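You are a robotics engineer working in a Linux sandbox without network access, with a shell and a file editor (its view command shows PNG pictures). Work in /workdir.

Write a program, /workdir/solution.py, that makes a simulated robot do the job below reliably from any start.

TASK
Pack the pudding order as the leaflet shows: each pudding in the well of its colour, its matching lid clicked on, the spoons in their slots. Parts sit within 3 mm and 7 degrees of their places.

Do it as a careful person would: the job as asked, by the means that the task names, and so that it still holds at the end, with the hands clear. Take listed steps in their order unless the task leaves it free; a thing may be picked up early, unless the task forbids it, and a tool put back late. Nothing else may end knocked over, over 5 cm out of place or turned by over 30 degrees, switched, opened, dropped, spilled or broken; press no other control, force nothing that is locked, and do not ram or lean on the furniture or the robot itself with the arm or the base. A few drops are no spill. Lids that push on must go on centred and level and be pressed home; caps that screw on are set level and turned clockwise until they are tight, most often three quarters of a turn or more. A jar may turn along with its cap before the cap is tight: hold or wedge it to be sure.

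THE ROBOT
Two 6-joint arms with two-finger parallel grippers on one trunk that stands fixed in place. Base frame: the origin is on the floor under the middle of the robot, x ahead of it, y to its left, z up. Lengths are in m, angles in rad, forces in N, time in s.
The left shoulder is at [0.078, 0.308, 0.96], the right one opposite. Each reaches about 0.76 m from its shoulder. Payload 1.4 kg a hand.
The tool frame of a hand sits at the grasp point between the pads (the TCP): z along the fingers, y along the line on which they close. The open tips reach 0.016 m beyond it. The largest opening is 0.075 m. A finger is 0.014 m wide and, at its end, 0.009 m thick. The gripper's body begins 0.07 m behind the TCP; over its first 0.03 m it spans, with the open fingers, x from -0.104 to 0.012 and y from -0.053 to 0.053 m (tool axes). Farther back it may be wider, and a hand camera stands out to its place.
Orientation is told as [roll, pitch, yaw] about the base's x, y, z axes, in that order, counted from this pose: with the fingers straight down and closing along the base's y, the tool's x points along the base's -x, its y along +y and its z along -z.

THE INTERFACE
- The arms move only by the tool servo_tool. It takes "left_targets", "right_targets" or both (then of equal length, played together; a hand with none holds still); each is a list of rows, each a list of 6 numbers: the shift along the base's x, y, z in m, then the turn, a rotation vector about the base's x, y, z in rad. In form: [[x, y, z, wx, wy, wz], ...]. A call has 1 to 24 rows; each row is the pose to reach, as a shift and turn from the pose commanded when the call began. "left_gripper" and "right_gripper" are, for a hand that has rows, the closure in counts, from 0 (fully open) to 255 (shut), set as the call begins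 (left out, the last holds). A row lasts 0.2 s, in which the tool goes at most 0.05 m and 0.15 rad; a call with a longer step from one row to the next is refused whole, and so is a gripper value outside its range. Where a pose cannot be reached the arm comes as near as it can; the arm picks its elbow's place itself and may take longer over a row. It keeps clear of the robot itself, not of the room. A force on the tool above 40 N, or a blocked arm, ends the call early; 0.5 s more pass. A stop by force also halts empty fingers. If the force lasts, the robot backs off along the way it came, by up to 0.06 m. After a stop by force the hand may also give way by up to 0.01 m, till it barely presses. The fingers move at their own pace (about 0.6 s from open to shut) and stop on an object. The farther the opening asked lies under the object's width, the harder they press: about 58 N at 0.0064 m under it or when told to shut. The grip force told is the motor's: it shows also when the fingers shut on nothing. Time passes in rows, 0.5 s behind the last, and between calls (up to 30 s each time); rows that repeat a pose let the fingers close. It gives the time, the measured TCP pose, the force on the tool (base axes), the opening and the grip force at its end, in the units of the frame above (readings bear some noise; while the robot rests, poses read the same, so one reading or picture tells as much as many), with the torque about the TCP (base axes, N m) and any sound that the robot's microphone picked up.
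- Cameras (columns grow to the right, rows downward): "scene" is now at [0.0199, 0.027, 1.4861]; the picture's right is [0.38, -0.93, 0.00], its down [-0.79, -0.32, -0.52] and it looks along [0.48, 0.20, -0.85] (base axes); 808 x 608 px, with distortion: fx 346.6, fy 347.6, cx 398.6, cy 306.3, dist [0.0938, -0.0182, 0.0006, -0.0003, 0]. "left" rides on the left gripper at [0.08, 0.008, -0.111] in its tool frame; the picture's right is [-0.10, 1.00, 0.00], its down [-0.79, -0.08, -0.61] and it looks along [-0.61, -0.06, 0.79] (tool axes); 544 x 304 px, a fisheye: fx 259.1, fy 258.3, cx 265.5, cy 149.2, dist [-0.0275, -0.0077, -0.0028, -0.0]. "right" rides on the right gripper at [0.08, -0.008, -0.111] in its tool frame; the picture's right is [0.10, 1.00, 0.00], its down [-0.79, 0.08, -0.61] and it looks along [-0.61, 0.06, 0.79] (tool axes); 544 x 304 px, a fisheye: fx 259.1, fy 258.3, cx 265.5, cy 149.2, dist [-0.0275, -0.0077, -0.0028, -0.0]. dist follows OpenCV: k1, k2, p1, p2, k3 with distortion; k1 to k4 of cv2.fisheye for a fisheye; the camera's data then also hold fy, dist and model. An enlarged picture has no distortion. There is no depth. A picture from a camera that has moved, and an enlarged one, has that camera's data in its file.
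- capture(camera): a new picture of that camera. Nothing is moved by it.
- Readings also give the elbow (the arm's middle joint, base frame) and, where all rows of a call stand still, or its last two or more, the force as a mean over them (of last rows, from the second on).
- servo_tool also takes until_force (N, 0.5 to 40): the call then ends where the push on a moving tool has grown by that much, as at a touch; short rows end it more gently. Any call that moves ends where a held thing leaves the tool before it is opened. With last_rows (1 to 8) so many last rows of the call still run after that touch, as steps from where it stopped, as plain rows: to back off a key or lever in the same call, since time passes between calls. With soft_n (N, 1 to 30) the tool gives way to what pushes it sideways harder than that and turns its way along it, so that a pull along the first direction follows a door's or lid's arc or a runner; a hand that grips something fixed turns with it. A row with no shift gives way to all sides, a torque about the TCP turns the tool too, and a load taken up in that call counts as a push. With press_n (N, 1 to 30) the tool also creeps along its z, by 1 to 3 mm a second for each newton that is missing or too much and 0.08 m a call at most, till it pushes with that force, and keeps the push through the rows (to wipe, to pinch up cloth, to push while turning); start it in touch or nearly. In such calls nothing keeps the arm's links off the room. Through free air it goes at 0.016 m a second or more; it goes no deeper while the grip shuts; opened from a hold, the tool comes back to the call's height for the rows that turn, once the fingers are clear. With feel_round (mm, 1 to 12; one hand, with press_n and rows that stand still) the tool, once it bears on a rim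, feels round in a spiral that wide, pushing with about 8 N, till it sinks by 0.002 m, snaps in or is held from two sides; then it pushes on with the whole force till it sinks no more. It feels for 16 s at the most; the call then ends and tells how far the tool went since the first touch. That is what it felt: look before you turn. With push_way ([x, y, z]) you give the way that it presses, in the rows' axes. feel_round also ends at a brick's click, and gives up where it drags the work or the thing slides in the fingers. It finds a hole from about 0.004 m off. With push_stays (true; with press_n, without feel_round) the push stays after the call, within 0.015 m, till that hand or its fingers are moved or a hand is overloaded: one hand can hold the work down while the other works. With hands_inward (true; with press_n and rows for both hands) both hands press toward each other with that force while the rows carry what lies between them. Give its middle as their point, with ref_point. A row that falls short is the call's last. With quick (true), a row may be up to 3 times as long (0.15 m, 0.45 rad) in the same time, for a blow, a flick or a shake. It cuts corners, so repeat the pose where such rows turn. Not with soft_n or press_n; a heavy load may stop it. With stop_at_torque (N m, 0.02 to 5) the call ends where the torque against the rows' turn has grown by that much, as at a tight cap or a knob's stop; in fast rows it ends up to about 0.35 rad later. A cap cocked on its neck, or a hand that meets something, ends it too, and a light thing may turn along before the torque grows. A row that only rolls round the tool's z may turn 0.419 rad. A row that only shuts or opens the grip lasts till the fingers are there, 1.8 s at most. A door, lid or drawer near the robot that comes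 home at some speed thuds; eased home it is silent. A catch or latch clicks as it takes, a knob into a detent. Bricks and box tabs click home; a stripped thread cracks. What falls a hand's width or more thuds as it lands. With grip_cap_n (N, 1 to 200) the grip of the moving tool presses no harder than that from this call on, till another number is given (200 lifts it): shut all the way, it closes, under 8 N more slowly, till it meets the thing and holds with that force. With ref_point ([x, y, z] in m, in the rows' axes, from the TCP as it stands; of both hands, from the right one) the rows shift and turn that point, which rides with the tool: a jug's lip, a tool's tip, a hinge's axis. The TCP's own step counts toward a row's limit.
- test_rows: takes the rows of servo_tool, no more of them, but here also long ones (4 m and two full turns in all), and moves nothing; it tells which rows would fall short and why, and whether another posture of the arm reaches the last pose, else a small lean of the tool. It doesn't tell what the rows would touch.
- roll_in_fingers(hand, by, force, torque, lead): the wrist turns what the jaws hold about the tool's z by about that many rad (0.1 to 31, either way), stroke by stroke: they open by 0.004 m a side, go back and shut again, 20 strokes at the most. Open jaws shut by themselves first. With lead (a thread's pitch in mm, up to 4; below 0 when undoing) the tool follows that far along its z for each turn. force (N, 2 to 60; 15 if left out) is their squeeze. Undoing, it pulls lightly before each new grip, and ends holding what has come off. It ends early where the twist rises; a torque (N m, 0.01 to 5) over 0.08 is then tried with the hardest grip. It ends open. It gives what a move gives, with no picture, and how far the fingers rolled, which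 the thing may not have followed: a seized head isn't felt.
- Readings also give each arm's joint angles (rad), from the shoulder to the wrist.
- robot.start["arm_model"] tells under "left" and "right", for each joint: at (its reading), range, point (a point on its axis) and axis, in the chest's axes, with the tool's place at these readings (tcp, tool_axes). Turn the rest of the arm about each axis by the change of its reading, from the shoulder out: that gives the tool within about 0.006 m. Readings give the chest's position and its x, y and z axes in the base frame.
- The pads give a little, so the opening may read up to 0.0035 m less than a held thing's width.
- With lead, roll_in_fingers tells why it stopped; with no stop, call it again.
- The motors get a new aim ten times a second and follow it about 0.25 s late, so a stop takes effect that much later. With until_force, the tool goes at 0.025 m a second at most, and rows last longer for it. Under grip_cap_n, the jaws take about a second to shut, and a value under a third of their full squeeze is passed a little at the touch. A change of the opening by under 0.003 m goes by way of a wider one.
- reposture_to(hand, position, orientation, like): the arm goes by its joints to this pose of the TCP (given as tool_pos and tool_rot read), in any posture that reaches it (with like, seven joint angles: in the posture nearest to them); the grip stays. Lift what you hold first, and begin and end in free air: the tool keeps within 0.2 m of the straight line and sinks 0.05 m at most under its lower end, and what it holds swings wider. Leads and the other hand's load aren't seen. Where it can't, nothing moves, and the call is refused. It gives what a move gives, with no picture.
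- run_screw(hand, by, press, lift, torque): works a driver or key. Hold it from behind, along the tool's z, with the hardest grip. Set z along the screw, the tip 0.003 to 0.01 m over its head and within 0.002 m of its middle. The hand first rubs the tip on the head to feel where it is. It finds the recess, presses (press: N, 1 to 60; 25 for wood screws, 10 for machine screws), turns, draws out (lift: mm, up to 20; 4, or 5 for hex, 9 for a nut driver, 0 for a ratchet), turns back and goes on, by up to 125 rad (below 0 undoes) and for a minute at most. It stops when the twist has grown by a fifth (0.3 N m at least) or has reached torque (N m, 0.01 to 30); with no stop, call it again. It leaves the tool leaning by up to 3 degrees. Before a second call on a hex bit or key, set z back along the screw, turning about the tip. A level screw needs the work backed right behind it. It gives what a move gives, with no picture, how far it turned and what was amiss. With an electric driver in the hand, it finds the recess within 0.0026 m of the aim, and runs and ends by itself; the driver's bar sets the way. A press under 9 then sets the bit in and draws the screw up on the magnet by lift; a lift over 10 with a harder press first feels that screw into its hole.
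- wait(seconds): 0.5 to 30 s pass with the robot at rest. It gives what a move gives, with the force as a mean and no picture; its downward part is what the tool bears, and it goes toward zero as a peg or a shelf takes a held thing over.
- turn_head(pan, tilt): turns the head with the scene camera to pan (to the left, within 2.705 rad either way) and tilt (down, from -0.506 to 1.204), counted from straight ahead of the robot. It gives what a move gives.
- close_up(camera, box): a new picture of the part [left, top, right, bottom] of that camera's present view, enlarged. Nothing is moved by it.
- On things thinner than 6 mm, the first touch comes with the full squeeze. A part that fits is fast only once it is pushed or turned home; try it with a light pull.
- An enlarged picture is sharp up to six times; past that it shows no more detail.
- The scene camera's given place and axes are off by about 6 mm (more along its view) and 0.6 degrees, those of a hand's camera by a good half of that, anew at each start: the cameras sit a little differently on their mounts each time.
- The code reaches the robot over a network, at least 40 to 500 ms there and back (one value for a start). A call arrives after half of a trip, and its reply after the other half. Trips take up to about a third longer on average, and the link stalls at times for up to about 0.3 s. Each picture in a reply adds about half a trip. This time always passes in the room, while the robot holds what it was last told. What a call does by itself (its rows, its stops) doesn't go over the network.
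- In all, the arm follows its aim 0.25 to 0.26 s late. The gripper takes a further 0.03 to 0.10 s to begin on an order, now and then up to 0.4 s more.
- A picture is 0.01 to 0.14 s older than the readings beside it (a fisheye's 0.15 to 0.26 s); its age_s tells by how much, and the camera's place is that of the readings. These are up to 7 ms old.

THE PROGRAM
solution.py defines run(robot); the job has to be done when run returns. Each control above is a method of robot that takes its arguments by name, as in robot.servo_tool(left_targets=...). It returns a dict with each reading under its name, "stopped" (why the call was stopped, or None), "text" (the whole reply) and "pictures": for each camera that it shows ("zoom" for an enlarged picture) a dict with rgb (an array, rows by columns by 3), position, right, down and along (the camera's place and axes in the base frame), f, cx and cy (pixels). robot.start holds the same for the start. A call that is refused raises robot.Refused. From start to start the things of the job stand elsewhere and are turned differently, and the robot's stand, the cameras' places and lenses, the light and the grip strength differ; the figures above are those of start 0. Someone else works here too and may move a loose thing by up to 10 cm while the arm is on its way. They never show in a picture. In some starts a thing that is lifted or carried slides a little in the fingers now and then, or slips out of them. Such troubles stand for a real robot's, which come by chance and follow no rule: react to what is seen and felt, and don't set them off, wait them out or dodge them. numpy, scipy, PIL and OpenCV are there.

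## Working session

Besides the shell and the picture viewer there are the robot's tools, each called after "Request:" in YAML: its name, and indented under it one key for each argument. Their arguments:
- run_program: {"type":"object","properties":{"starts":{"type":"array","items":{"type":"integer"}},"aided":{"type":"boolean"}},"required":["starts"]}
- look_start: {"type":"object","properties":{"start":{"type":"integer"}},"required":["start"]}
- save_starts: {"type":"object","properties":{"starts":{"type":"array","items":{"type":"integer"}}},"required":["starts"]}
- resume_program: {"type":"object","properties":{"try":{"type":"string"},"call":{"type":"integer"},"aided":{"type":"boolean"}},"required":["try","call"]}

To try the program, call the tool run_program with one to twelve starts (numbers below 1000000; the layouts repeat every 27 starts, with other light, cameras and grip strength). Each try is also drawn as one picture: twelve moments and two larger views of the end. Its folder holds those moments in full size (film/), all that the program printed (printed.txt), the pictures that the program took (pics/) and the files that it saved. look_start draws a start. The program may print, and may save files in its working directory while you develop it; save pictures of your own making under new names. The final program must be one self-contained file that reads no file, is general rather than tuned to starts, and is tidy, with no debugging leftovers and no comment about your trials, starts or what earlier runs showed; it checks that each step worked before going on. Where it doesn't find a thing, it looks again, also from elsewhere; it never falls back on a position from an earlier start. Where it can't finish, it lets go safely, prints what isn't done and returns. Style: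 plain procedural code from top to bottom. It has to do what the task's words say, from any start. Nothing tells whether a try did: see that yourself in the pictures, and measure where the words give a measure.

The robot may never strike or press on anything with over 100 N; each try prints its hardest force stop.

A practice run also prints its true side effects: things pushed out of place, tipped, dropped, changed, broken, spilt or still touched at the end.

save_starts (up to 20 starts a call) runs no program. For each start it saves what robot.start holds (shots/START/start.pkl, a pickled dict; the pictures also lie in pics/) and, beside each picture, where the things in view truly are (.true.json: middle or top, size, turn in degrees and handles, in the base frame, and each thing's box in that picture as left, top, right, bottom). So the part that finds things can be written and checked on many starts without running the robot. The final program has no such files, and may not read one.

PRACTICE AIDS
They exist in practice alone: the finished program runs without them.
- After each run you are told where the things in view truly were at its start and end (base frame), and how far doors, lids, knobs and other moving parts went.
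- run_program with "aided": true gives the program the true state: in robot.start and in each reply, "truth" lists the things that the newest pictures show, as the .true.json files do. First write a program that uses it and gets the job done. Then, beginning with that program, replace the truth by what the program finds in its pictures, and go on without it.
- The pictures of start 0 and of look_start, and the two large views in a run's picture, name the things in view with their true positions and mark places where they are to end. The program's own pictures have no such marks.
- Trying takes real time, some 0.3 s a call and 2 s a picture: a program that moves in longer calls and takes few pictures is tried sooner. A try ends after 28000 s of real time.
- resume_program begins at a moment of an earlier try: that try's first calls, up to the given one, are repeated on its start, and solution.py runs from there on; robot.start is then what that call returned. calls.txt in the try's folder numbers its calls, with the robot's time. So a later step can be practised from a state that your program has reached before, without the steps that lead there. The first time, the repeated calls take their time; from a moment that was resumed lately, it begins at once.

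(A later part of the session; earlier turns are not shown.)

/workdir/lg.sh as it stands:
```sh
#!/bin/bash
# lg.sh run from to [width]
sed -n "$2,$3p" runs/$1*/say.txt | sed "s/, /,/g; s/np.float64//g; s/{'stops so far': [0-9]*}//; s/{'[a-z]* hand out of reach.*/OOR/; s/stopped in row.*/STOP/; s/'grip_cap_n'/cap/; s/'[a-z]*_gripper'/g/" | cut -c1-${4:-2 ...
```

Request:
run_program:
  starts: [176,203,201,112,113,116,118,119,121,123,124,125]

```text
start 176: the program ran to its end; ended at 859 s after 370 calls; force stops 0; side effects: none; picture: runs/031_start176/film.png
truly, at the start (base frame, m): matcha pudding middle [0.478, 0.123, 0.778], turned -78.0 degrees; mango pudding middle [0.71, -0.103, 0.778], turned -108.0 degrees; berry pudding middle [0.783, 0.062, 0.778], turned -107.0 degrees; cocoa pudding middle [0.617, 0.205, 0.778], turned 133.0 degrees; birch spoon middle [0.714, -0.007, 0.795], turned -135.0 degrees; birch spoon middle [0.672, -0.049, 0.795], turned -135.0 degrees; birch spoon middle [0.417, -0.304, 0.795], turned -135.0 degrees; birch spoon middle [0.375, -0.346, 0.795], turned -135.0 degrees; green pudding lid middle [0.286, -0.355, 0.755], turned 176.0 degrees; yellow pudding lid middle [0.53, 0.031, 0.755], turned -127.0 degrees; pink pudding lid middle [0.543, -0.278, 0.755], turned -39.0 degrees; brown pudding lid middle [0.202, -0.23, 0.755], turned -135.0 degrees; pulp carrier middle [0.453, -0.085, 0.764], turned -135.0 degrees; pudding board middle [0.491, -0.124, 0.758], turned -135.0 degrees
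truly, at the end (base frame, m): matcha pudding middle [0.476, -0.067, 0.782], turned -96.0 degrees; mango pudding middle [0.412, -0.132, 0.782], turned -117.0 degrees; berry pudding middle [0.413, -0.005, 0.782], turned -130.0 degrees; cocoa pudding middle [0.35, -0.071, 0.782], turned 93.0 degrees; birch spoon middle [0.444, -0.186, 0.799], turned -134.0 degrees; birch spoon middle [0.474, -0.158, 0.799], turned -135.0 degrees; birch spoon middle [0.501, -0.13, 0.799], turned -135.0 degrees; birch spoon middle [0.53, -0.102, 0.799], turned -135.0 degrees; green pudding lid middle [0.476, -0.067, 0.812], turned -155.0 degrees; yellow pudding lid middle [0.412, -0.132, 0.812], turned 176.0 degrees; pink pudding lid middle [0.413, -0.005, 0.812], turned 13.0 degrees; brown pudding lid middle [0.35, -0.071, 0.812], turned 29.0 degrees
The order is packed.

start 203: the program ran to its end; ended at 828 s after 367 calls; force stops 0; side effects: none; picture: runs/031_start203/film.png
truly, at the start (base frame, m): matcha pudding middle [0.478, 0.123, 0.778], turned -78.0 degrees; mango pudding middle [0.71, -0.103, 0.778], turned -108.0 degrees; berry pudding middle [0.783, 0.062, 0.778], turned -107.0 degrees; cocoa pudding middle [0.617, 0.204, 0.778], turned 133.0 degrees; birch spoon middle [0.714, -0.007, 0.795], turned -135.0 degrees; birch spoon middle [0.672, -0.049, 0.795], turned -135.0 degrees; birch spoon middle [0.417, -0.304, 0.795], turned -135.0 degrees; birch spoon middle [0.375, -0.346, 0.795], turned -135.0 degrees; green pudding lid middle [0.286, -0.355, 0.755], turned 176.0 degrees; yellow pudding lid middle [0.53, 0.03, 0.755], turned -127.0 degrees; pink pudding lid middle [0.543, -0.279, 0.755], turned -39.0 degrees; brown pudding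 lid middle [0.202, -0.23, 0.755], turned -135.0 degrees; pulp carrier middle [0.453, -0.085, 0.764], turned -135.0 degrees; pudding board middle [0.491, -0.124, 0.758], turned -135.0 degrees
truly, at the end (base frame, m): matcha pudding middle [0.478, -0.067, 0.782], turned -95.0 degrees; mango pudding middle [0.413, -0.133, 0.782], turned -117.0 degrees; berry pudding middle [0.779, 0.054, 0.778], turned -117.0 degrees; cocoa pudding middle [0.35, -0.071, 0.782], turned 93.0 degrees; birch spoon middle [0.444, -0.185, 0.799], turned -135.0 degrees; birch spoon middle [0.473, -0.157, 0.799], turned -135.0 degrees; birch spoon middle [0.503, -0.129, 0.799], turned -135.0 degrees; birch spoon middle [0.53, -0.099, 0.799], turned -135.0 degrees; green pudding lid middle [0.478, -0.067, 0.812], turned -154.0 degrees; yellow pudding lid middle [0.413, -0.133, 0.812], turned 176.0 degrees; pink pudding lid middle [0.516, -0.276, 0.755], turned -39.0 degrees; brown pudding lid middle [0.35, -0.071, 0.812], turned -151.0 degrees
cup berry - it is a farther stretch than it seemed
cup berry - the fingers did not close on it
cup berry - it is out of reach
cup berry - it is out of reach
cup berry - it is out of reach
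Not packed: cup berry, lid berry

start 201: the program ran to its end; ended at 717 s after 345 calls; force stops 0; side effects: none; picture: runs/031_start201/film.png
truly, at the start (base frame, m): matcha pudding middle [0.553, 0.28, 0.778], turned 136.0 degrees; mango pudding middle [0.658, -0.041, 0.778], turned 36.0 degrees; berry pudding middle [0.764, 0.29, 0.778], turned -155.0 degrees; cocoa pudding middle [0.581, -0.107, 0.778], turned -2.0 degrees; birch spoon middle [0.785, 0.135, 0.795], turned -135.0 degrees; birch spoon middle [0.742, 0.092, 0.795], turned -135.0 degrees; birch spoon middle [0.488, -0.162, 0.795], turned -135.0 degrees; birch spoon middle [0.446, -0.205, 0.795], turned -135.0 degrees; green pudding lid middle [0.504, -0.215, 0.755], turned -44.0 degrees; yellow pudding lid middle [0.357, -0.163, 0.755], turned -40.0 degrees; pink pudding lid middle [0.424, -0.05, 0.755], turned -31.0 degrees; brown pudding lid middle [0.272, -0.088, 0.755], turned -135.0 degrees; pulp carrier middle [0.523, 0.057, 0.764], turned -135.0 degrees; pudding board middle [0.562, 0.018, 0.758], turned -135.0 degrees
truly, at the end (base frame, m): matcha pudding middle [0.555, 0.074, 0.782], turned 95.0 degrees; mango pudding middle [0.487, 0.012, 0.782], turned -30.0 degrees; berry pudding middle [0.495, 0.138, 0.782], turned 168.0 degrees; cocoa pudding middle [0.427, 0.077, 0.782], turned 66.0 degrees; birch spoon middle [0.579, 0.01, 0.799], turned -137.0 degrees; birch spoon middle [0.607, 0.039, 0.799], turned -136.0 degrees; birch spoon middle [0.519, -0.043, 0.799], turned -136.0 degrees; birch spoon middle [0.548, -0.017, 0.799], turned -136.0 degrees; green pudding lid middle [0.555, 0.075, 0.812], turned 23.0 degrees; yellow pudding lid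 middle [0.487, 0.012, 0.812], turned -17.0 degrees; pink pudding lid middle [0.495, 0.138, 0.812], turned 53.0 degrees; brown pudding lid middle [0.427, 0.077, 0.812], turned -104.0 degrees
The order is packed.

start 112: the program ran to its end; ended at 667 s after 304 calls; force stops 0; side effects: none; picture: runs/031_start112/film.png
truly, at the start (base frame, m): matcha pudding middle [0.36, 0.215, 0.778], turned 127.0 degrees; mango pudding middle [0.457, 0.362, 0.778], turned -147.0 degrees; berry pudding middle [0.269, 0.404, 0.778], turned 41.0 degrees; cocoa pudding middle [0.605, 0.206, 0.778], turned 55.0 degrees; birch spoon middle [0.51, 0.3, 0.795], turned -90.0 degrees; birch spoon middle [0.51, 0.24, 0.795], turned -90.0 degrees; birch spoon middle [0.51, -0.12, 0.795], turned -90.0 degrees; birch spoon middle [0.51, -0.18, 0.795], turned -90.0 degrees; green pudding lid middle [0.34, -0.119, 0.755], turned -173.0 degrees; yellow pudding lid middle [0.556, -0.12, 0.755], turned -175.0 degrees; pink pudding lid middle [0.557, -0.04, 0.755], turned -170.0 degrees; brown pudding lid middle [0.438, -0.139, 0.755], turned -7.0 degrees; pulp carrier middle [0.38, 0.06, 0.764], turned -90.0 degrees; pudding board middle [0.435, 0.06, 0.758], turned -90.0 degrees
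truly, at the end (base frame, m): matcha pudding middle [0.407, 0.106, 0.782], turned 144.0 degrees; mango pudding middle [0.407, 0.016, 0.782], turned -167.0 degrees; berry pudding middle [0.319, 0.108, 0.782], turned -40.0 degrees; cocoa pudding middle [0.319, 0.014, 0.782], turned 15.0 degrees; birch spoon middle [0.469, 0.121, 0.799], turned -91.0 degrees; birch spoon middle [0.469, 0.08, 0.799], turned -91.0 degrees; birch spoon middle [0.469, 0.041, 0.799], turned -91.0 degrees; birch spoon middle [0.468, 0.001, 0.799], turned -90.0 degrees; green pudding lid middle [0.407, 0.106, 0.812], turned -131.0 degrees; yellow pudding lid middle [0.407, 0.016, 0.812], turned -107.0 degrees; pink pudding lid middle [0.319, 0.108, 0.812], turned -139.0 degrees; brown pudding lid middle [0.319, 0.014, 0.812], turned 21.0 degrees
The order is packed.

start 113: the program ran to its end; ended at 738 s after 327 calls; force stops 0; side effects: none; picture: runs/031_start113/film.png
truly, at the start (base frame, m): matcha pudding middle [0.493, 0.269, 0.778], turned -96.0 degrees; mango pudding middle [0.609, 0.104, 0.778], turned 1.0 degrees; berry pudding middle [0.355, 0.29, 0.778], turned -90.0 degrees; cocoa pudding middle [0.355, 0.387, 0.778], turned 168.0 degrees; birch spoon middle [0.56, 0.25, 0.795], turned -90.0 degrees; birch spoon middle [0.56, 0.19, 0.795], turned -90.0 degrees; birch spoon middle [0.56, -0.17, 0.795], turned -90.0 degrees; birch spoon middle [0.56, -0.23, 0.795], turned -90.0 degrees; green pudding lid middle [0.523, -0.353, 0.755], turned -9.0 degrees; yellow pudding lid middle [0.639, -0.28, 0.755], turned -142.0 degrees; pink pudding lid middle [0.429, -0.176, 0.755], turned 79.0 degrees; brown pudding lid middle [0.355, -0.27, 0.755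], turned -90.0 degrees; pulp carrier middle [0.43, 0.01, 0.764], turned -90.0 degrees; pudding board middle [0.485, 0.01, 0.758], turned -90.0 degrees
truly, at the end (base frame, m): matcha pudding middle [0.456, 0.055, 0.782], turned -94.0 degrees; mango pudding middle [0.455, -0.036, 0.782], turned 10.0 degrees; berry pudding middle [0.368, 0.056, 0.782], turned -111.0 degrees; cocoa pudding middle [0.366, -0.036, 0.782], turned 119.0 degrees; birch spoon middle [0.517, 0.069, 0.799], turned -90.0 degrees; birch spoon middle [0.517, 0.029, 0.799], turned -91.0 degrees; birch spoon middle [0.519, -0.012, 0.799], turned -91.0 degrees; birch spoon middle [0.516, -0.052, 0.799], turned -91.0 degrees; green pudding lid middle [0.456, 0.055, 0.812], turned 24.0 degrees; yellow pudding lid middle [0.455, -0.036, 0.812], turned -111.0 degrees; pink pudding lid middle [0.368, 0.056, 0.812], turned 110.0 degrees; brown pudding lid middle [0.366, -0.036, 0.812], turned -55.0 degrees
The order is packed.

start 116: the program ran to its end; ended at 590 s after 307 calls; force stops 0; side effects: none; picture: runs/031_start116/film.png
truly, at the start (base frame, m): matcha pudding middle [0.537, 0.325, 0.778], turned -143.0 degrees; mango pudding middle [0.436, 0.63, 0.778], turned 14.0 degrees; berry pudding middle [0.239, 0.488, 0.778], turned -48.0 degrees; cocoa pudding middle [0.546, 0.566, 0.778], turned 71.0 degrees; birch spoon middle [0.46, 0.55, 0.795], turned -90.0 degrees; birch spoon middle [0.46, 0.49, 0.795], turned -90.0 degrees; birch spoon middle [0.46, 0.13, 0.795], turned -90.0 degrees; birch spoon middle [0.46, 0.07, 0.795], turned -90.0 degrees; green pudding lid middle [0.345, 0.08, 0.755], turned 59.0 degrees; yellow pudding lid middle [0.255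, 0.12, 0.755], turned -90.0 degrees; pink pudding lid middle [0.469, -0.016, 0.755], turned 45.0 degrees; brown pudding lid middle [0.255, 0.03, 0.755], turned -90.0 degrees; pulp carrier middle [0.33, 0.31, 0.764], turned -90.0 degrees; pudding board middle [0.385, 0.31, 0.758], turned -90.0 degrees
truly, at the end (base frame, m): matcha pudding middle [0.357, 0.357, 0.782], turned -105.0 degrees; mango pudding middle [0.357, 0.264, 0.782], turned 30.0 degrees; berry pudding middle [0.269, 0.356, 0.782], turned -50.0 degrees; cocoa pudding middle [0.269, 0.264, 0.782], turned -13.0 degrees; birch spoon middle [0.418, 0.251, 0.799], turned 90.0 degrees; birch spoon middle [0.419, 0.33, 0.799], turned -89.0 degrees; birch spoon middle [0.419, 0.291, 0.799], turned -90.0 degrees; birch spoon middle [0.419, 0.37, 0.799], turned 91.0 degrees; green pudding lid middle [0.357, 0.357, 0.812], turned 109.0 degrees; yellow pudding lid middle [0.357, 0.264, 0.812], turned -39.0 degrees; pink pudding lid middle [0.269, 0.356, 0.812], turned 113.0 degrees; brown pudding lid middle [0.269, 0.264, 0.812], turned -61.0 degrees; pulp carrier middle [0.332, 0.31, 0.764], turned -90.0 degrees; pudding board middle [0.385, 0.31, 0.758], turned -90.0 degrees
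cup mango - it is not where it was seen
The order is packed.

start 118: the program ran to its end; ended at 575 s after 302 calls; force stops 0; side effects: none; picture: runs/031_start118/film.png
truly, at the start (base frame, m): matcha pudding middle [0.254, 0.523, 0.778], turned -126.0 degrees; mango pudding middle [0.245, 0.61, 0.778], turned -168.0 degrees; berry pudding middle [0.39, 0.53, 0.778], turned 18.0 degrees; cocoa pudding middle [0.525, 0.514, 0.778], turned 91.0 degrees; birch spoon middle [0.46, 0.6, 0.795], turned -90.0 degrees; birch spoon middle [0.46, 0.54, 0.795], turned -90.0 degrees; birch spoon middle [0.46, 0.18, 0.795], turned -90.0 degrees; birch spoon middle [0.46, 0.12, 0.795], turned -90.0 degrees; green pudding lid middle [0.485, 0.342, 0.755], turned 98.0 degrees; yellow pudding lid middle [0.261, 0.216, 0.755], turned -102.0 degrees; pink pudding lid middle [0.379, 0.191, 0.755], turned 102.0 degrees; brown pudding lid middle [0.501, 0.034, 0.755], turned -9.0 degrees; pulp carrier middle [0.33, 0.36, 0.764], turned -90.0 degrees; pudding board middle [0.385, 0.36, 0.758], turned -90.0 degrees
truly, at the end (base frame, m): matcha pudding middle [0.357, 0.406, 0.782], turned -100.0 degrees; mango pudding middle [0.357, 0.314, 0.782], turned 137.0 degrees; berry pudding middle [0.269, 0.405, 0.782], turned 55.0 degrees; cocoa pudding middle [0.269, 0.314, 0.782], turned 116.0 degrees; birch spoon middle [0.419, 0.419, 0.799], turned -90.0 degrees; birch spoon middle [0.419, 0.339, 0.799], turned -90.0 degrees; birch spoon middle [0.419, 0.299, 0.799], turned 90.0 degrees; birch spoon middle [0.419, 0.38, 0.799], turned 90.0 degrees; green pudding lid middle [0.357, 0.406, 0.812], turned -129.0 degrees; yellow pudding lid middle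 [0.357, 0.314, 0.812], turned -32.0 degrees; pink pudding lid middle [0.269, 0.405, 0.812], turned 148.0 degrees; brown pudding lid middle [0.269, 0.314, 0.812], turned 71.0 degrees; pulp carrier middle [0.332, 0.36, 0.764], turned -90.0 degrees; pudding board middle [0.385, 0.36, 0.758], turned -90.0 degrees
cup matcha - it is not where it was seen
The order is packed.

start 119: the program ran to its end; ended at 674 s after 314 calls; force stops 0; side effects: none; picture: runs/031_start119/film.png
truly, at the start (base frame, m): matcha pudding middle [0.362, 0.219, 0.778], turned 35.0 degrees; mango pudding middle [0.473, 0.394, 0.778], turned -144.0 degrees; berry pudding middle [0.246, 0.399, 0.778], turned -84.0 degrees; cocoa pudding middle [0.588, 0.052, 0.778], turned -125.0 degrees; birch spoon middle [0.51, 0.3, 0.795], turned -90.0 degrees; birch spoon middle [0.51, 0.24, 0.795], turned -90.0 degrees; birch spoon middle [0.51, -0.12, 0.795], turned -90.0 degrees; birch spoon middle [0.51, -0.18, 0.795], turned -90.0 degrees; green pudding lid middle [0.515, -0.256, 0.755], turned 135.0 degrees; yellow pudding lid middle [0.573, -0.09, 0.755], turned -11.0 degrees; pink pudding lid middle [0.605, -0.198, 0.755], turned -83.0 degrees; brown pudding lid middle [0.392, -0.096, 0.755], turned 90.0 degrees; pulp carrier middle [0.38, 0.06, 0.764], turned -90.0 degrees; pudding board middle [0.435, 0.06, 0.758], turned -90.0 degrees
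truly, at the end (base frame, m): matcha pudding middle [0.406, 0.104, 0.782], turned 35.0 degrees; mango pudding middle [0.406, 0.013, 0.782], turned -151.0 degrees; berry pudding middle [0.319, 0.105, 0.782], turned -176.0 degrees; cocoa pudding middle [0.319, 0.012, 0.782], turned -119.0 degrees; birch spoon middle [0.469, 0.119, 0.799], turned -90.0 degrees; birch spoon middle [0.467, 0.078, 0.799], turned -90.0 degrees; birch spoon middle [0.467, 0.039, 0.799], turned -90.0 degrees; birch spoon middle [0.469, 0.0, 0.799], turned -90.0 degrees; green pudding lid middle [0.406, 0.104, 0.812], turned 149.0 degrees; yellow pudding lid middle [0.406, 0.013, 0.812], turned -6.0 degrees; pink pudding lid middle [0.319, 0.105, 0.812], turned -36.0 degrees; brown pudding lid middle [0.319, 0.012, 0.812], turned 92.0 degrees
The order is packed.

start 121: the program ran to its end; ended at 925 s after 458 calls; force stops 0; side effects: none; picture: runs/031_start121/film.png
truly, at the start (base frame, m): matcha pudding middle [0.299, 0.212, 0.778], turned -26.0 degrees; mango pudding middle [0.608, 0.268, 0.778], turned 143.0 degrees; berry pudding middle [0.243, 0.402, 0.778], turned 27.0 degrees; cocoa pudding middle [0.435, 0.346, 0.778], turned -160.0 degrees; birch spoon middle [0.51, 0.3, 0.795], turned -90.0 degrees; birch spoon middle [0.51, 0.24, 0.795], turned -90.0 degrees; birch spoon middle [0.51, -0.12, 0.795], turned -90.0 degrees; birch spoon middle [0.51, -0.18, 0.795], turned -90.0 degrees; green pudding lid middle [0.4, -0.193, 0.755], turned -170.0 degrees; yellow pudding lid middle [0.578, -0.201, 0.755], turned -108.0 degrees; pink pudding lid middle [0.57, -0.089, 0.755], turned 173.0 degrees; brown pudding lid middle [0.297, -0.117,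 0.755], turned 81.0 degrees; pulp carrier middle [0.38, 0.06, 0.764], turned -90.0 degrees; pudding board middle [0.435, 0.06, 0.758], turned -90.0 degrees
truly, at the end (base frame, m): matcha pudding middle [0.406, 0.106, 0.782], turned 10.0 degrees; mango pudding middle [0.407, 0.015, 0.782], turned 137.0 degrees; berry pudding middle [0.319, 0.106, 0.782], turned 49.0 degrees; cocoa pudding middle [0.319, 0.015, 0.782], turned 159.0 degrees; birch spoon middle [0.468, 0.121, 0.799], turned -90.0 degrees; birch spoon middle [0.469, 0.08, 0.799], turned -90.0 degrees; birch spoon middle [0.469, 0.04, 0.799], turned -89.0 degrees; birch spoon middle [0.467, 0.001, 0.799], turned -90.0 degrees; green pudding lid middle [0.406, 0.106, 0.812], turned -167.0 degrees; yellow pudding lid middle [0.407, 0.015, 0.812], turned -106.0 degrees; pink pudding lid middle [0.319, 0.106, 0.812], turned -167.0 degrees; brown pudding lid middle [0.319, 0.015, 0.812], turned 94.0 degrees
The order is packed.

start 123: the program ran to its end; ended at 649 s after 298 calls; force stops 0; side effects: none; picture: runs/031_start123/film.png
truly, at the start (base frame, m): matcha pudding middle [0.467, 0.607, 0.778], turned -167.0 degrees; mango pudding middle [0.513, 0.404, 0.778], turned 113.0 degrees; berry pudding middle [0.262, 0.477, 0.778], turned -62.0 degrees; cocoa pudding middle [0.383, 0.417, 0.778], turned 75.0 degrees; birch spoon middle [0.46, 0.5, 0.795], turned -90.0 degrees; birch spoon middle [0.46, 0.44, 0.795], turned -90.0 degrees; birch spoon middle [0.46, 0.08, 0.795], turned -90.0 degrees; birch spoon middle [0.46, 0.02, 0.795], turned -90.0 degrees; green pudding lid middle [0.553, 0.032, 0.755], turned -70.0 degrees; yellow pudding lid middle [0.523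, 0.166, 0.755], turned -179.0 degrees; pink pudding lid middle [0.36, 0.096, 0.755], turned -15.0 degrees; brown pudding lid middle [0.415, -0.069, 0.755], turned -126.0 degrees; pulp carrier middle [0.33, 0.26, 0.764], turned -90.0 degrees; pudding board middle [0.385, 0.26, 0.758], turned -90.0 degrees
truly, at the end (base frame, m): matcha pudding middle [0.357, 0.306, 0.782], turned 149.0 degrees; mango pudding middle [0.357, 0.214, 0.782], turned 98.0 degrees; berry pudding middle [0.269, 0.306, 0.782], turned 151.0 degrees; cocoa pudding middle [0.269, 0.214, 0.782], turned -14.0 degrees; birch spoon middle [0.418, 0.279, 0.799], turned 90.0 degrees; birch spoon middle [0.419, 0.319, 0.799], turned -90.0 degrees; birch spoon middle [0.419, 0.24, 0.799], turned -90.0 degrees; birch spoon middle [0.417, 0.2, 0.799], turned -90.0 degrees; green pudding lid middle [0.357, 0.306, 0.812], turned -42.0 degrees; yellow pudding lid middle [0.357, 0.214, 0.812], turned 165.0 degrees; pink pudding lid middle [0.269, 0.306, 0.812], turned 66.0 degrees; brown pudding lid middle [0.269, 0.214, 0.812], turned -134.0 degrees; pulp carrier middle [0.332, 0.26, 0.764], turned -90.0 degrees; pudding board middle [0.385, 0.26, 0.758], turned -90.0 degrees
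cup matcha - it is not where it was seen
The order is packed.

start 124: the program ran to its end; ended at 626 s after 308 calls; force stops 0; side effects: none; picture: runs/031_start124/film.png
truly, at the start (base frame, m): matcha pudding middle [0.495, 0.038, 0.778], turned 166.0 degrees; mango pudding middle [0.338, 0.215, 0.778], turned 159.0 degrees; berry pudding middle [0.214, 0.298, 0.778], turned 127.0 degrees; cocoa pudding middle [0.515, 0.236, 0.778], turned -40.0 degrees; birch spoon middle [0.46, 0.25, 0.795], turned -90.0 degrees; birch spoon middle [0.46, 0.19, 0.795], turned -90.0 degrees; birch spoon middle [0.46, -0.17, 0.795], turned -90.0 degrees; birch spoon middle [0.46, -0.23, 0.795], turned -90.0 degrees; green pudding lid middle [0.505, -0.303, 0.755], turned -59.0 degrees; yellow pudding lid middle [0.527, -0.182, 0.755], turned 61.0 degrees; pink pudding lid middle [0.399, -0.203, 0.755], turned 92.0 degrees; brown pudding lid middle [0.255, -0.27, 0.755], turned -90.0 degrees; pulp carrier middle [0.33, 0.01, 0.764], turned -90.0 degrees; pudding board middle [0.385, 0.01, 0.758], turned -90.0 degrees
truly, at the end (base frame, m): matcha pudding middle [0.356, 0.055, 0.782], turned -171.0 degrees; mango pudding middle [0.355, -0.038, 0.782], turned 170.0 degrees; berry pudding middle [0.267, 0.056, 0.782], turned -157.0 degrees; cocoa pudding middle [0.266, -0.037, 0.782], turned -119.0 degrees; birch spoon middle [0.417, 0.028, 0.799], turned -91.0 degrees; birch spoon middle [0.418, 0.068, 0.799], turned -91.0 degrees; birch spoon middle [0.416, -0.052, 0.799], turned -90.0 degrees; birch spoon middle [0.419, -0.012, 0.799], turned -90.0 degrees; green pudding lid middle [0.356, 0.055, 0.812], turned -52.0 degrees; yellow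 pudding lid middle [0.355, -0.038, 0.812], turned 59.0 degrees; pink pudding lid middle [0.267, 0.056, 0.812], turned 136.0 degrees; brown pudding lid middle [0.266, -0.037, 0.812], turned -92.0 degrees
The order is packed.

start 125: the program ran to its end; ended at 818 s after 402 calls; force stops 0; side effects: none; picture: runs/031_start125/film.png
truly, at the start (base frame, m): matcha pudding middle [0.546, 0.518, 0.778], turned 32.0 degrees; mango pudding middle [0.296, 0.427, 0.778], turned -166.0 degrees; berry pudding middle [0.236, 0.625, 0.778], turned 159.0 degrees; cocoa pudding middle [0.529, 0.344, 0.778], turned 96.0 degrees; birch spoon middle [0.46, 0.5, 0.795], turned -90.0 degrees; birch spoon middle [0.46, 0.44, 0.795], turned -90.0 degrees; birch spoon middle [0.46, 0.08, 0.795], turned -90.0 degrees; birch spoon middle [0.46, 0.02, 0.795], turned -90.0 degrees; green pudding lid middle [0.397, -0.026, 0.755], turned 77.0 degrees; yellow pudding lid middle [0.255, 0.07, 0.755], turned -90.0 degrees; pink pudding lid middle [0.529, 0.111, 0.755], turned -150.0 degrees; brown pudding lid middle [0.255, -0.02, 0.755], turned -90.0 degrees; pulp carrier middle [0.33, 0.26, 0.764], turned -90.0 degrees; pudding board middle [0.385, 0.26, 0.758], turned -90.0 degrees
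truly, at the end (base frame, m): matcha pudding middle [0.357, 0.306, 0.782], turned 10.0 degrees; mango pudding middle [0.357, 0.213, 0.782], turned 166.0 degrees; berry pudding middle [0.269, 0.305, 0.782], turned 145.0 degrees; cocoa pudding middle [0.269, 0.213, 0.782], turned 54.0 degrees; birch spoon middle [0.418, 0.32, 0.799], turned -87.0 degrees; birch spoon middle [0.42, 0.28, 0.799], turned 90.0 degrees; birch spoon middle [0.418, 0.239, 0.799], turned -90.0 degrees; birch spoon middle [0.418, 0.2, 0.799], turned -90.0 degrees; green pudding lid middle [0.357, 0.306, 0.812], turned 122.0 degrees; yellow pudding lid middle [0.357, 0.213, 0.812], turned -42.0 degrees; pink pudding lid middle [0.269, 0.305, 0.812], turned -126.0 degrees; brown pudding lid middle [0.269, 0.213, 0.812], turned -55.0 degrees; pulp carrier middle [0.332, 0.259, 0.764], turned -90.0 degrees; pudding board middle [0.385, 0.26, 0.758], turned -90.0 degrees
The order is packed.
```

```bash
cd /workdir; for r in 031_start203 031_start176; do echo == $r; grep "RAISE\|PICK\|FORGET\|HANDS\|END" runs/$r/say.txt | cut -c1-130 | sed -n '5,20p'; done; n=$(grep -n "PICK cup:berry" runs/031_start203/say.txt | head -1| cut -d: -f1) && ./lg.sh 031_start203 $n $((n+36)) 220
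```

```text
== 031_start203
[155 351] PICK cup:matcha l 32 0.053 spin -22.6 cost 0.0 None [479.2, 125.2, 748.0] real 1514
[176 396] PICK cup:mango r 50 0.053 spin 17.0 cost 0.6 None [712.4, -100.7, 748.1] real 1580
[206 454] PICK cup:cocoa l 32 0.053 spin -9.4 cost 0.0 None [618.1, 207.4, 748.0] real 1687
[227 500] PICK lid:cocoa r 25 0.06 spin -3.7 cost 2.2 None [202.2, -229.6, 748.0] real 1763
[246 548] PICK stand:1 r 45 0.015 spin 45.0 cost 2.1 None [673.2, -47.0, 748.0] real 1852
[273 598] PICK cup:berry l 69 0.053 spin -18.3 cost 2.2 None [756.2, 69.8, 747.4] real 1967
[277 616] RAISE it is a farther stretch than it seemed
[283 628] PICK cup:berry l 69 0.052848841046895245 spin -18.4 cost 2.3 None [756.0, 69.7, 747.5] real 2007
[295 662] RAISE the fingers did not close on it
[301 672] FORGET cup:berry
[301 672] RAISE it is out of reach
[303 672] RAISE it is out of reach
[305 672] RAISE it is out of reach
[307 672] PICK lid:matcha r 10 0.06 spin -59.6 cost 0.1 None [261.3, -352.3, 747.3] real 2120
[325 742] PICK lid:mango r 25 0.06 spin 37.2 cost 0.0 None [503.1, 37.1, 747.1] real 2175
[344 783] PICK lid:cocoa r 10 0.06 spin -45.0 cost 0.0 None [342.6, -462.7, 747.1] real 2234
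== 031_start176
[148 355] PICK cup:matcha l 32 0.053 spin -22.6 cost 0.0 None [478.7, 125.0, 748.0] real 1572
[169 403] PICK cup:mango r 50 0.053 spin 17.0 cost 0.5 None [712.2, -100.7, 748.1] real 1645
[193 457] PICK cup:cocoa l 32 0.053 spin -9.4 cost 0.0 None [617.6, 207.7, 748.0] real 1734
[216 507] PICK lid:cocoa r 25 0.06 spin -3.9 cost 2.1 None [202.3, -230.3, 748.0] real 1825
[233 554] PICK stand:1 r 45 0.015 spin 45.3 cost 1.9 None [673.1, -46.7, 747.9] real 1915
[260 609] PICK cup:berry l 69 0.053 spin -18.5 cost 3.8 None [759.5, 65.7, 747.1] real 2039
[290 680] PICK lid:matcha r 10 0.06 spin -60.3 cost 0.1 None [264.2, -356.1, 748.1] real 2139
[309 722] PICK lid:mango r 18 0.06 spin 36.7 cost 0.6 None [506.7, 33.2, 746.8] real 2203
[328 767] PICK lid:cocoa r 10 0.06 spin -43.1 cost 0.0 None [427.4, -385.6, 747.9] real 2262
[350 813] PICK lid:berry r 10 0.06 spin 17.9 cost 0.0 None [520.2, -276.7, 747.5] real 2323
[370 857] END real 2383 cpu 226
[273 598] PICK cup:berry l 69 0.053 spin -18.3 cost 2.2 None [756.2,69.8,747.4] real 1967
[274 615]   servo l 21 cmd [560.8,-377.6,-110.8] [34.7,-56.0,-78.9] miss [1.0,2.6,-0.8] [-0.1,0.4,0.5] F [-6.1,2.1,0.6] w 74.6 0.0 {g: 0}  
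[275 616]   servo l 3 cmd [39.3,-26.7,-7.3] [-1.4,-3.9,-6.0] miss [-1.4,-2.3,2.5] [-0.1,-0.3,-0.2] F [-3.2,1.1,0.5] w 74.6 0.0   
[277 616] LOOK fit119 l cup:berry ok hand [-3.8,4.2,0.9] [0.0,-0.1,-0.0] bias [-9.7,5.7,11.8] [0.7,-3.5,0.2]  target [-0.3,-0.4,0.0] [-0.0,0.0,-0.0] fix [0.19,0.97] l/cuber=0.79 s/cuber=0.52
[277 616] RAISE it is a farther stretch than it seemed
[278 620]   servo l 1 cmd [0.0,0.0,0.0] [0.0,0.0,0.0] miss [-0.6,0.1,0.4] [0.4,-0.2,-0.2] F [-1.8,-0.1,0.8] w 64.9 0.0 {cap: 200,g: 34}  
[279 622]   servo l 5 cmd [-27.2,9.2,41.1] [-0.0,-0.0,-0.0] miss [1.2,2.0,-8.0] [0.1,0.5,0.1] F [7.1,-2.5,-2.4] w 64.9 0.1   
[280 627]   servo l 21 cmd [-548.8,388.1,73.3] [-31.1,61.3,80.4] miss [-1.4,-3.0,3.8] [-0.0,-0.8,0.3] F [-0.2,0.0,-1.4] w 64.9 0.0   
[281 628]   servo l 2 cmd [-22.6,3.8,2.7] [-2.2,0.5,3.3] miss [0.1,-0.4,1.2] [-0.2,0.2,-0.2] F [0.5,-0.7,0.2] w 64.9 0.0   
[283 628] SURVEY fit120 fits 1 carrier 0.95 [-0.0,-0.1] s/cumat=0.98 s/cuman=0.97 s/cucoc=0.95 s/cuber=0.99 s/limat=0.96 s/liman=0.92 s/licoc=0.95 s/liber=0.95 s/sp0=0.94 s/sp1=0.96 s/sp2=0.97 s/sp3=0.92 unconfirmed [] n
[283 628] PICK cup:berry l 69 0.052848841046895245 spin -18.4 cost 2.3 None [756.0,69.7,747.5] real 2007
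[284 644]   servo l 21 cmd [576.2,-388.1,-66.8] [34.7,-59.0,-80.3] miss [-1.9,6.2,2.3] [0.1,0.3,0.2] F [-6.3,2.0,-0.4] w 74.4 0.2 {g: 1}  
[285 646]   servo l 6 cmd [21.7,-14.8,-50.2] [-0.8,-2.1,-3.2] miss [4.0,-3.1,4.9] [-0.2,-0.2,-0.1] F [1.1,0.4,1.0] w 74.4 0.0   
[287 646] LOOK fit123 l cup:berry ok hand [0.3,0.2,-0.3] [0.1,-0.1,0.0] bias [-9.3,6.0,11.5] [0.7,-3.6,0.2]  target [-0.2,-0.1,0.0] [-0.0,0.0,-0.0] fix [0.0,0.93] l/cuber=0.79 s/cuber=0.57
[288 650]   servo l 3 cmd [2.6,-4.7,-15.2] [-0.0,0.2,-0.2] miss [-2.6,-0.6,-4.1] [0.2,0.3,0.0] F [-2.1,1.2,0.5] w 74.4 0.0   
[289 651]   servo l 2 cmd [2.1,0.6,3.3] [-0.1,-0.2,-0.0] miss [0.7,-0.8,1.8] [-0.1,-0.3,-0.0] F [-0.9,0.5,-0.4] w 74.4 0.0   
[289 651]  homed [-0.2,0.9,-1.0] in 1
[290 652]   servo l 2 cmd [4.6,-0.9,-8.1] [-0.0,0.1,0.0] miss [0.5,1.2,-0.5] [0.0,-0.0,0.1] F [-7.8,3.2,1.4] w 74.4 0.1   
[290 652]  homed [0.7,-1.4,-1.5] in 1
[291 653]   servo l 2 cmd [5.1,-2.6,-8.2] [-0.0,0.0,-0.1] miss [-0.5,-1.0,0.4] [0.0,-0.0,-0.1] F [1.3,-0.9,0.4] w 74.4 0.2   
[292 654]   servo l 2 cmd [2.0,0.0,-2.8] [-0.0,0.0,0.0] miss [0.4,-0.7,0.4] [-0.0,-0.2,-0.0] F [-2.0,0.2,0.7] w 74.4 0.2   
[292 654]  homed [0.1,0.8,-1.1] in 2
[293 656]   servo l 2 cmd [5.1,-1.1,-8.5] [-0.0,0.1,0.0] miss [-0.1,-0.0,0.5] [0.0,-0.1,-0.0] F [-5.4,2.2,1.7] w 74.4 0.0   
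[294 657]   servo l 2 cmd [1.3,-0.2,-2.4] [-0.0,0.1,-0.0] miss [-0.8,0.1,-1.1] [-0.0,0.2,-0.3] F [0.5,-0.2,-0.1] w 74.4 0.0   
[294 657]  homed [1.0,-0.2,0.6] in 2
[295 662]   servo l 1 cmd [0.0,0.0,0.0] [0.0,0.0,0.0] miss [0.9,0.8,-0.7] [0.0,0.0,0.0] F [7.2,-2.7,-2.5] w 0.0 0.0 {cap: 18,g: 255}  
[295 662] RAISE the fingers did not close on it
[296 664]   servo l 1 cmd [0.0,0.0,0.0] [0.0,0.0,0.0] miss [-0.7,-1.1,-1.1] [0.0,0.0,-0.2] F [-1.2,-0.4,0.0] w 65.2 0.1 {cap: 200,g: 35}  
[297 665]   servo l 5 cmd [-27.0,9.0,41.0] [0.0,0.0,0.0] miss [0.1,0.3,-4.3] [0.0,0.2,-0.0] F [5.9,-2.3,-0.6] w 65.2 0.0   
[298 671]   servo l 21 cmd [-568.5,400.6,110.5] [-30.4,61.6,80.7] miss [-0.6,-0.5,-0.4] [0.4,0.1,0.4] F [0.8,0.0,-0.5] w 65.2 0.0   
[299 672]   servo l 2 cmd [-23.3,4.2,4.1] [-2.2,0.5,3.3] miss [0.4,-0.5,1.2] [-0.2,-0.2,0.2] F [0.3,0.4,-1.5] w 65.2 0.0   
[301 672] FORGET cup:berry
[301 672]   seek cup:berry scene 2 [(0.97,126),(0.48,125)] True
[301 672] SURVEY fit124 fits 3 carrier 0.94 [-0.1,-0.1] s/cumat=0.97 s/cuman=0.97 s/cucoc=0.95 s/cuber=0.19 s/limat=0.95 s/liman=0.91 s/licoc=0.94 s/liber=0.95 s/sp0=0.94 s/sp1=0.95 s/sp2=0.98 s/sp3=0.93 unconfirmed [] n
[301 672] RAISE it is out of reach
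[303 672] SURVEY fit127 fits 1 carrier 0.95 [-0.0,0.0] s/cumat=0.97 s/cuman=0.97 s/cucoc=0.95 s/limat=0.95 s/liman=0.91 s/licoc=0.96 s/liber=0.95 s/sp0=0.94 s/sp1=0.95 s/sp2=0.97 s/sp3=0.94 s/cuber=0.97 unconfirmed [] ne
[303 672] RAISE it is out of reach
```

```bash
cd /workdir && for r in 031_start121 031_start125; do echo == $r; grep "RAISE\|PICK\|PUT\|FORGET\|HANDS\|END" runs/$r/say.txt | cut -c1-110; done
```

```text
== 031_start121
[14 60] PICK spoon:0 l 10 0.003 spin -89.9 cost 0.4 stand:0 [504.7, 300.0, 748.3] real 440
[24 101] PUT spoon:0 l 10 0.003 spin -89.7 cost 0.2 slot:0
[46 135] PICK spoon:1 l 10 0.003 spin -90.5 cost 0.3 stand:1 [504.5, 240.3, 748.3] real 943
[55 172] PUT spoon:1 l 10 0.003 spin -90.0 cost 0.2 slot:1
[83 234] PICK spoon:2 r 30 0.003 spin 90.4 cost 0.4 stand:2 [506.8, -120.8, 748.1] real 1503
[92 266] PUT spoon:2 r 30 0.003 spin 90.1 cost 0.2 slot:2
[145 338] RAISE it does not go into its place
[146 340] PUT spoon:2 r 30 0.003 spin 90.1 cost 0.2 slot:2
[185 396] PICK spoon:3 r 30 0.003 spin 89.8 cost 0.4 stand:3 [506.3, -180.5, 748.4] real 1825
[194 424] PUT spoon:3 r 30 0.003 spin 90.3 cost 0.2 slot:3
[243 491] RAISE it does not go into its place
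[244 493] PUT spoon:3 r 30 0.003 spin 90.3 cost 0.2 slot:3
[301 574] PICK cup:matcha l 22 0.053 spin -35.9 cost 0.0 None [292.3, 211.8, 748.3] real 2175
[307 595] PUT cup:matcha l 22 0.053 spin 0.3 cost 0.1 well:matcha
[322 620] PICK cup:mango l 22 0.053 spin -3.3 cost 0.1 None [602.3, 269.3, 748.0] real 2242
[327 639] PUT cup:mango l 22 0.053 spin -10.0 cost 0.1 well:mango
[341 664] PICK cup:cocoa l 12 0.053 spin 7.1 cost 0.0 None [428.0, 346.1, 748.0] real 2305
[347 684] PUT cup:cocoa l 12 0.053 spin -33.6 cost 0.0 well:cocoa
[361 709] PICK cup:berry l 12 0.053 spin -45.1 cost 0.3 None [235.4, 400.5, 748.2] real 2367
[368 730] PUT cup:berry l 12 0.053 spin -22.6 cost 0.0 well:berry
[382 754] PICK lid:matcha r 18 0.06 spin 17.4 cost 0.0 None [396.9, -194.3, 747.9] real 2426
[387 770] PUT lid:matcha r 18 0.06 spin 20.2 cost 0.1 cup:matcha
[401 795] PICK lid:mango r 18 0.06 spin 10.8 cost 0.0 None [575.6, -201.5, 747.8] real 2488
[406 813] PUT lid:mango r 18 0.06 spin 12.8 cost 0.1 cup:mango
[420 837] PICK lid:cocoa l 10 0.06 spin -60.9 cost 0.0 None [293.0, -118.8, 747.8] real 2545
[426 858] PUT lid:cocoa l 10 0.06 spin -48.4 cost 0.0 cup:cocoa
[438 879] PICK lid:berry r 18 0.06 spin 22.6 cost 0.0 None [567.0, -89.0, 747.8] real 2603
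[445 899] PUT lid:berry r 18 0.06 spin 43.0 cost 0.0 cup:berry
[458 924] END real 2671 cpu 237
== 031_start125
[9 13] HANDSEARCH [('cup', 'berry')]
[29 77] PICK spoon:0 l 10 0.003 spin 89.2 cost 0.2 stand:0 [470.6, 498.0, 748.2] real 512
[38 108] PUT spoon:0 l 10 0.003 spin 89.6 cost 0.3 slot:0
[72 156] FORGET cup:berry
[72 156] HANDSEARCH [('cup', 'berry')]
[86 188] PICK spoon:1 l 0 0.003 spin 88.7 cost 0.2 stand:1 [471.1, 437.3, 748.2] real 1299
[94 210] PUT spoon:1 l 0 0.003 spin -90.2 cost 0.3 slot:1
[114 246] FORGET cup:berry
[114 246] HANDSEARCH [('cup', 'berry')]
[128 277] PICK spoon:2 l 10 0.003 spin -90.3 cost 0.2 stand:2 [468.2, 76.7, 748.3] real 1554
[137 298] PUT spoon:2 l 10 0.003 spin -90.1 cost 0.3 slot:2
[157 328] FORGET cup:berry
[157 328] HANDSEARCH [('cup', 'berry')]
[171 358] PICK spoon:3 l 10 0.003 spin -89.5 cost 0.3 stand:3 [467.7, 16.0, 748.4] real 1707
[180 377] PUT spoon:3 l 10 0.003 spin -90.1 cost 0.3 slot:3
[200 407] FORGET cup:berry
[200 407] HANDSEARCH [('cup', 'berry')]
[214 438] PICK cup:matcha l 22 0.053 spin 23.3 cost 0.0 None [557.5, 514.6, 748.0] real 1843
[221 452] PUT cup:matcha l 22 0.053 spin 0.8 cost 0.0 well:matcha
[235 476] FORGET cup:berry
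[235 476] HANDSEARCH [('cup', 'berry')]
[249 506] PICK cup:mango l 22 0.053 spin 27.1 cost 0.0 None [304.9, 425.1, 747.9] real 1962
[254 517] PUT cup:mango l 22 0.053 spin -1.3 cost 0.0 well:mango
[267 538] FORGET cup:berry
[267 538] HANDSEARCH [('cup', 'berry')]
[281 567] PICK cup:cocoa l 12 0.053 spin 4.8 cost 0.0 None [539.1, 340.4, 748.0] real 2070
[286 579] PUT cup:cocoa l 12 0.053 spin -37.3 cost 0.0 well:cocoa
[299 601] FORGET cup:berry
[299 601] HANDSEARCH [('cup', 'berry')]
[313 630] PICK cup:berry l 22 0.053 spin 60.2 cost 0.0 None [244.9, 622.9, 748.0] real 2169
[318 640] PUT cup:berry l 22 0.053 spin 45.9 cost 0.1 well:berry
[330 660] PICK lid:matcha l 10 0.06 spin -43.7 cost 0.0 None [404.9, -30.2, 747.9] real 2225
[337 680] PUT lid:matcha l 10 0.06 spin 0.5 cost 0.0 cup:matcha
[349 701] PICK lid:mango l 10 0.06 spin -48.9 cost 0.0 None [262.9, 67.2, 747.7] real 2285
[355 721] PUT lid:mango l 10 0.06 spin -1.4 cost 0.0 cup:mango
[366 739] PICK lid:cocoa l 10 0.06 spin -57.9 cost 0.0 None [262.1, -23.3, 747.8] real 2342
[373 761] PUT lid:cocoa l 10 0.06 spin -22.7 cost 0.0 cup:cocoa
[384 779] PICK lid:berry l 10 0.06 spin -22.1 cost 0.0 None [538.0, 106.4, 747.9] real 2398
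[390 797] PUT lid:berry l 10 0.06 spin 1.0 cost 0.0 cup:berry
[402 817] END real 2452 cpu 199
```

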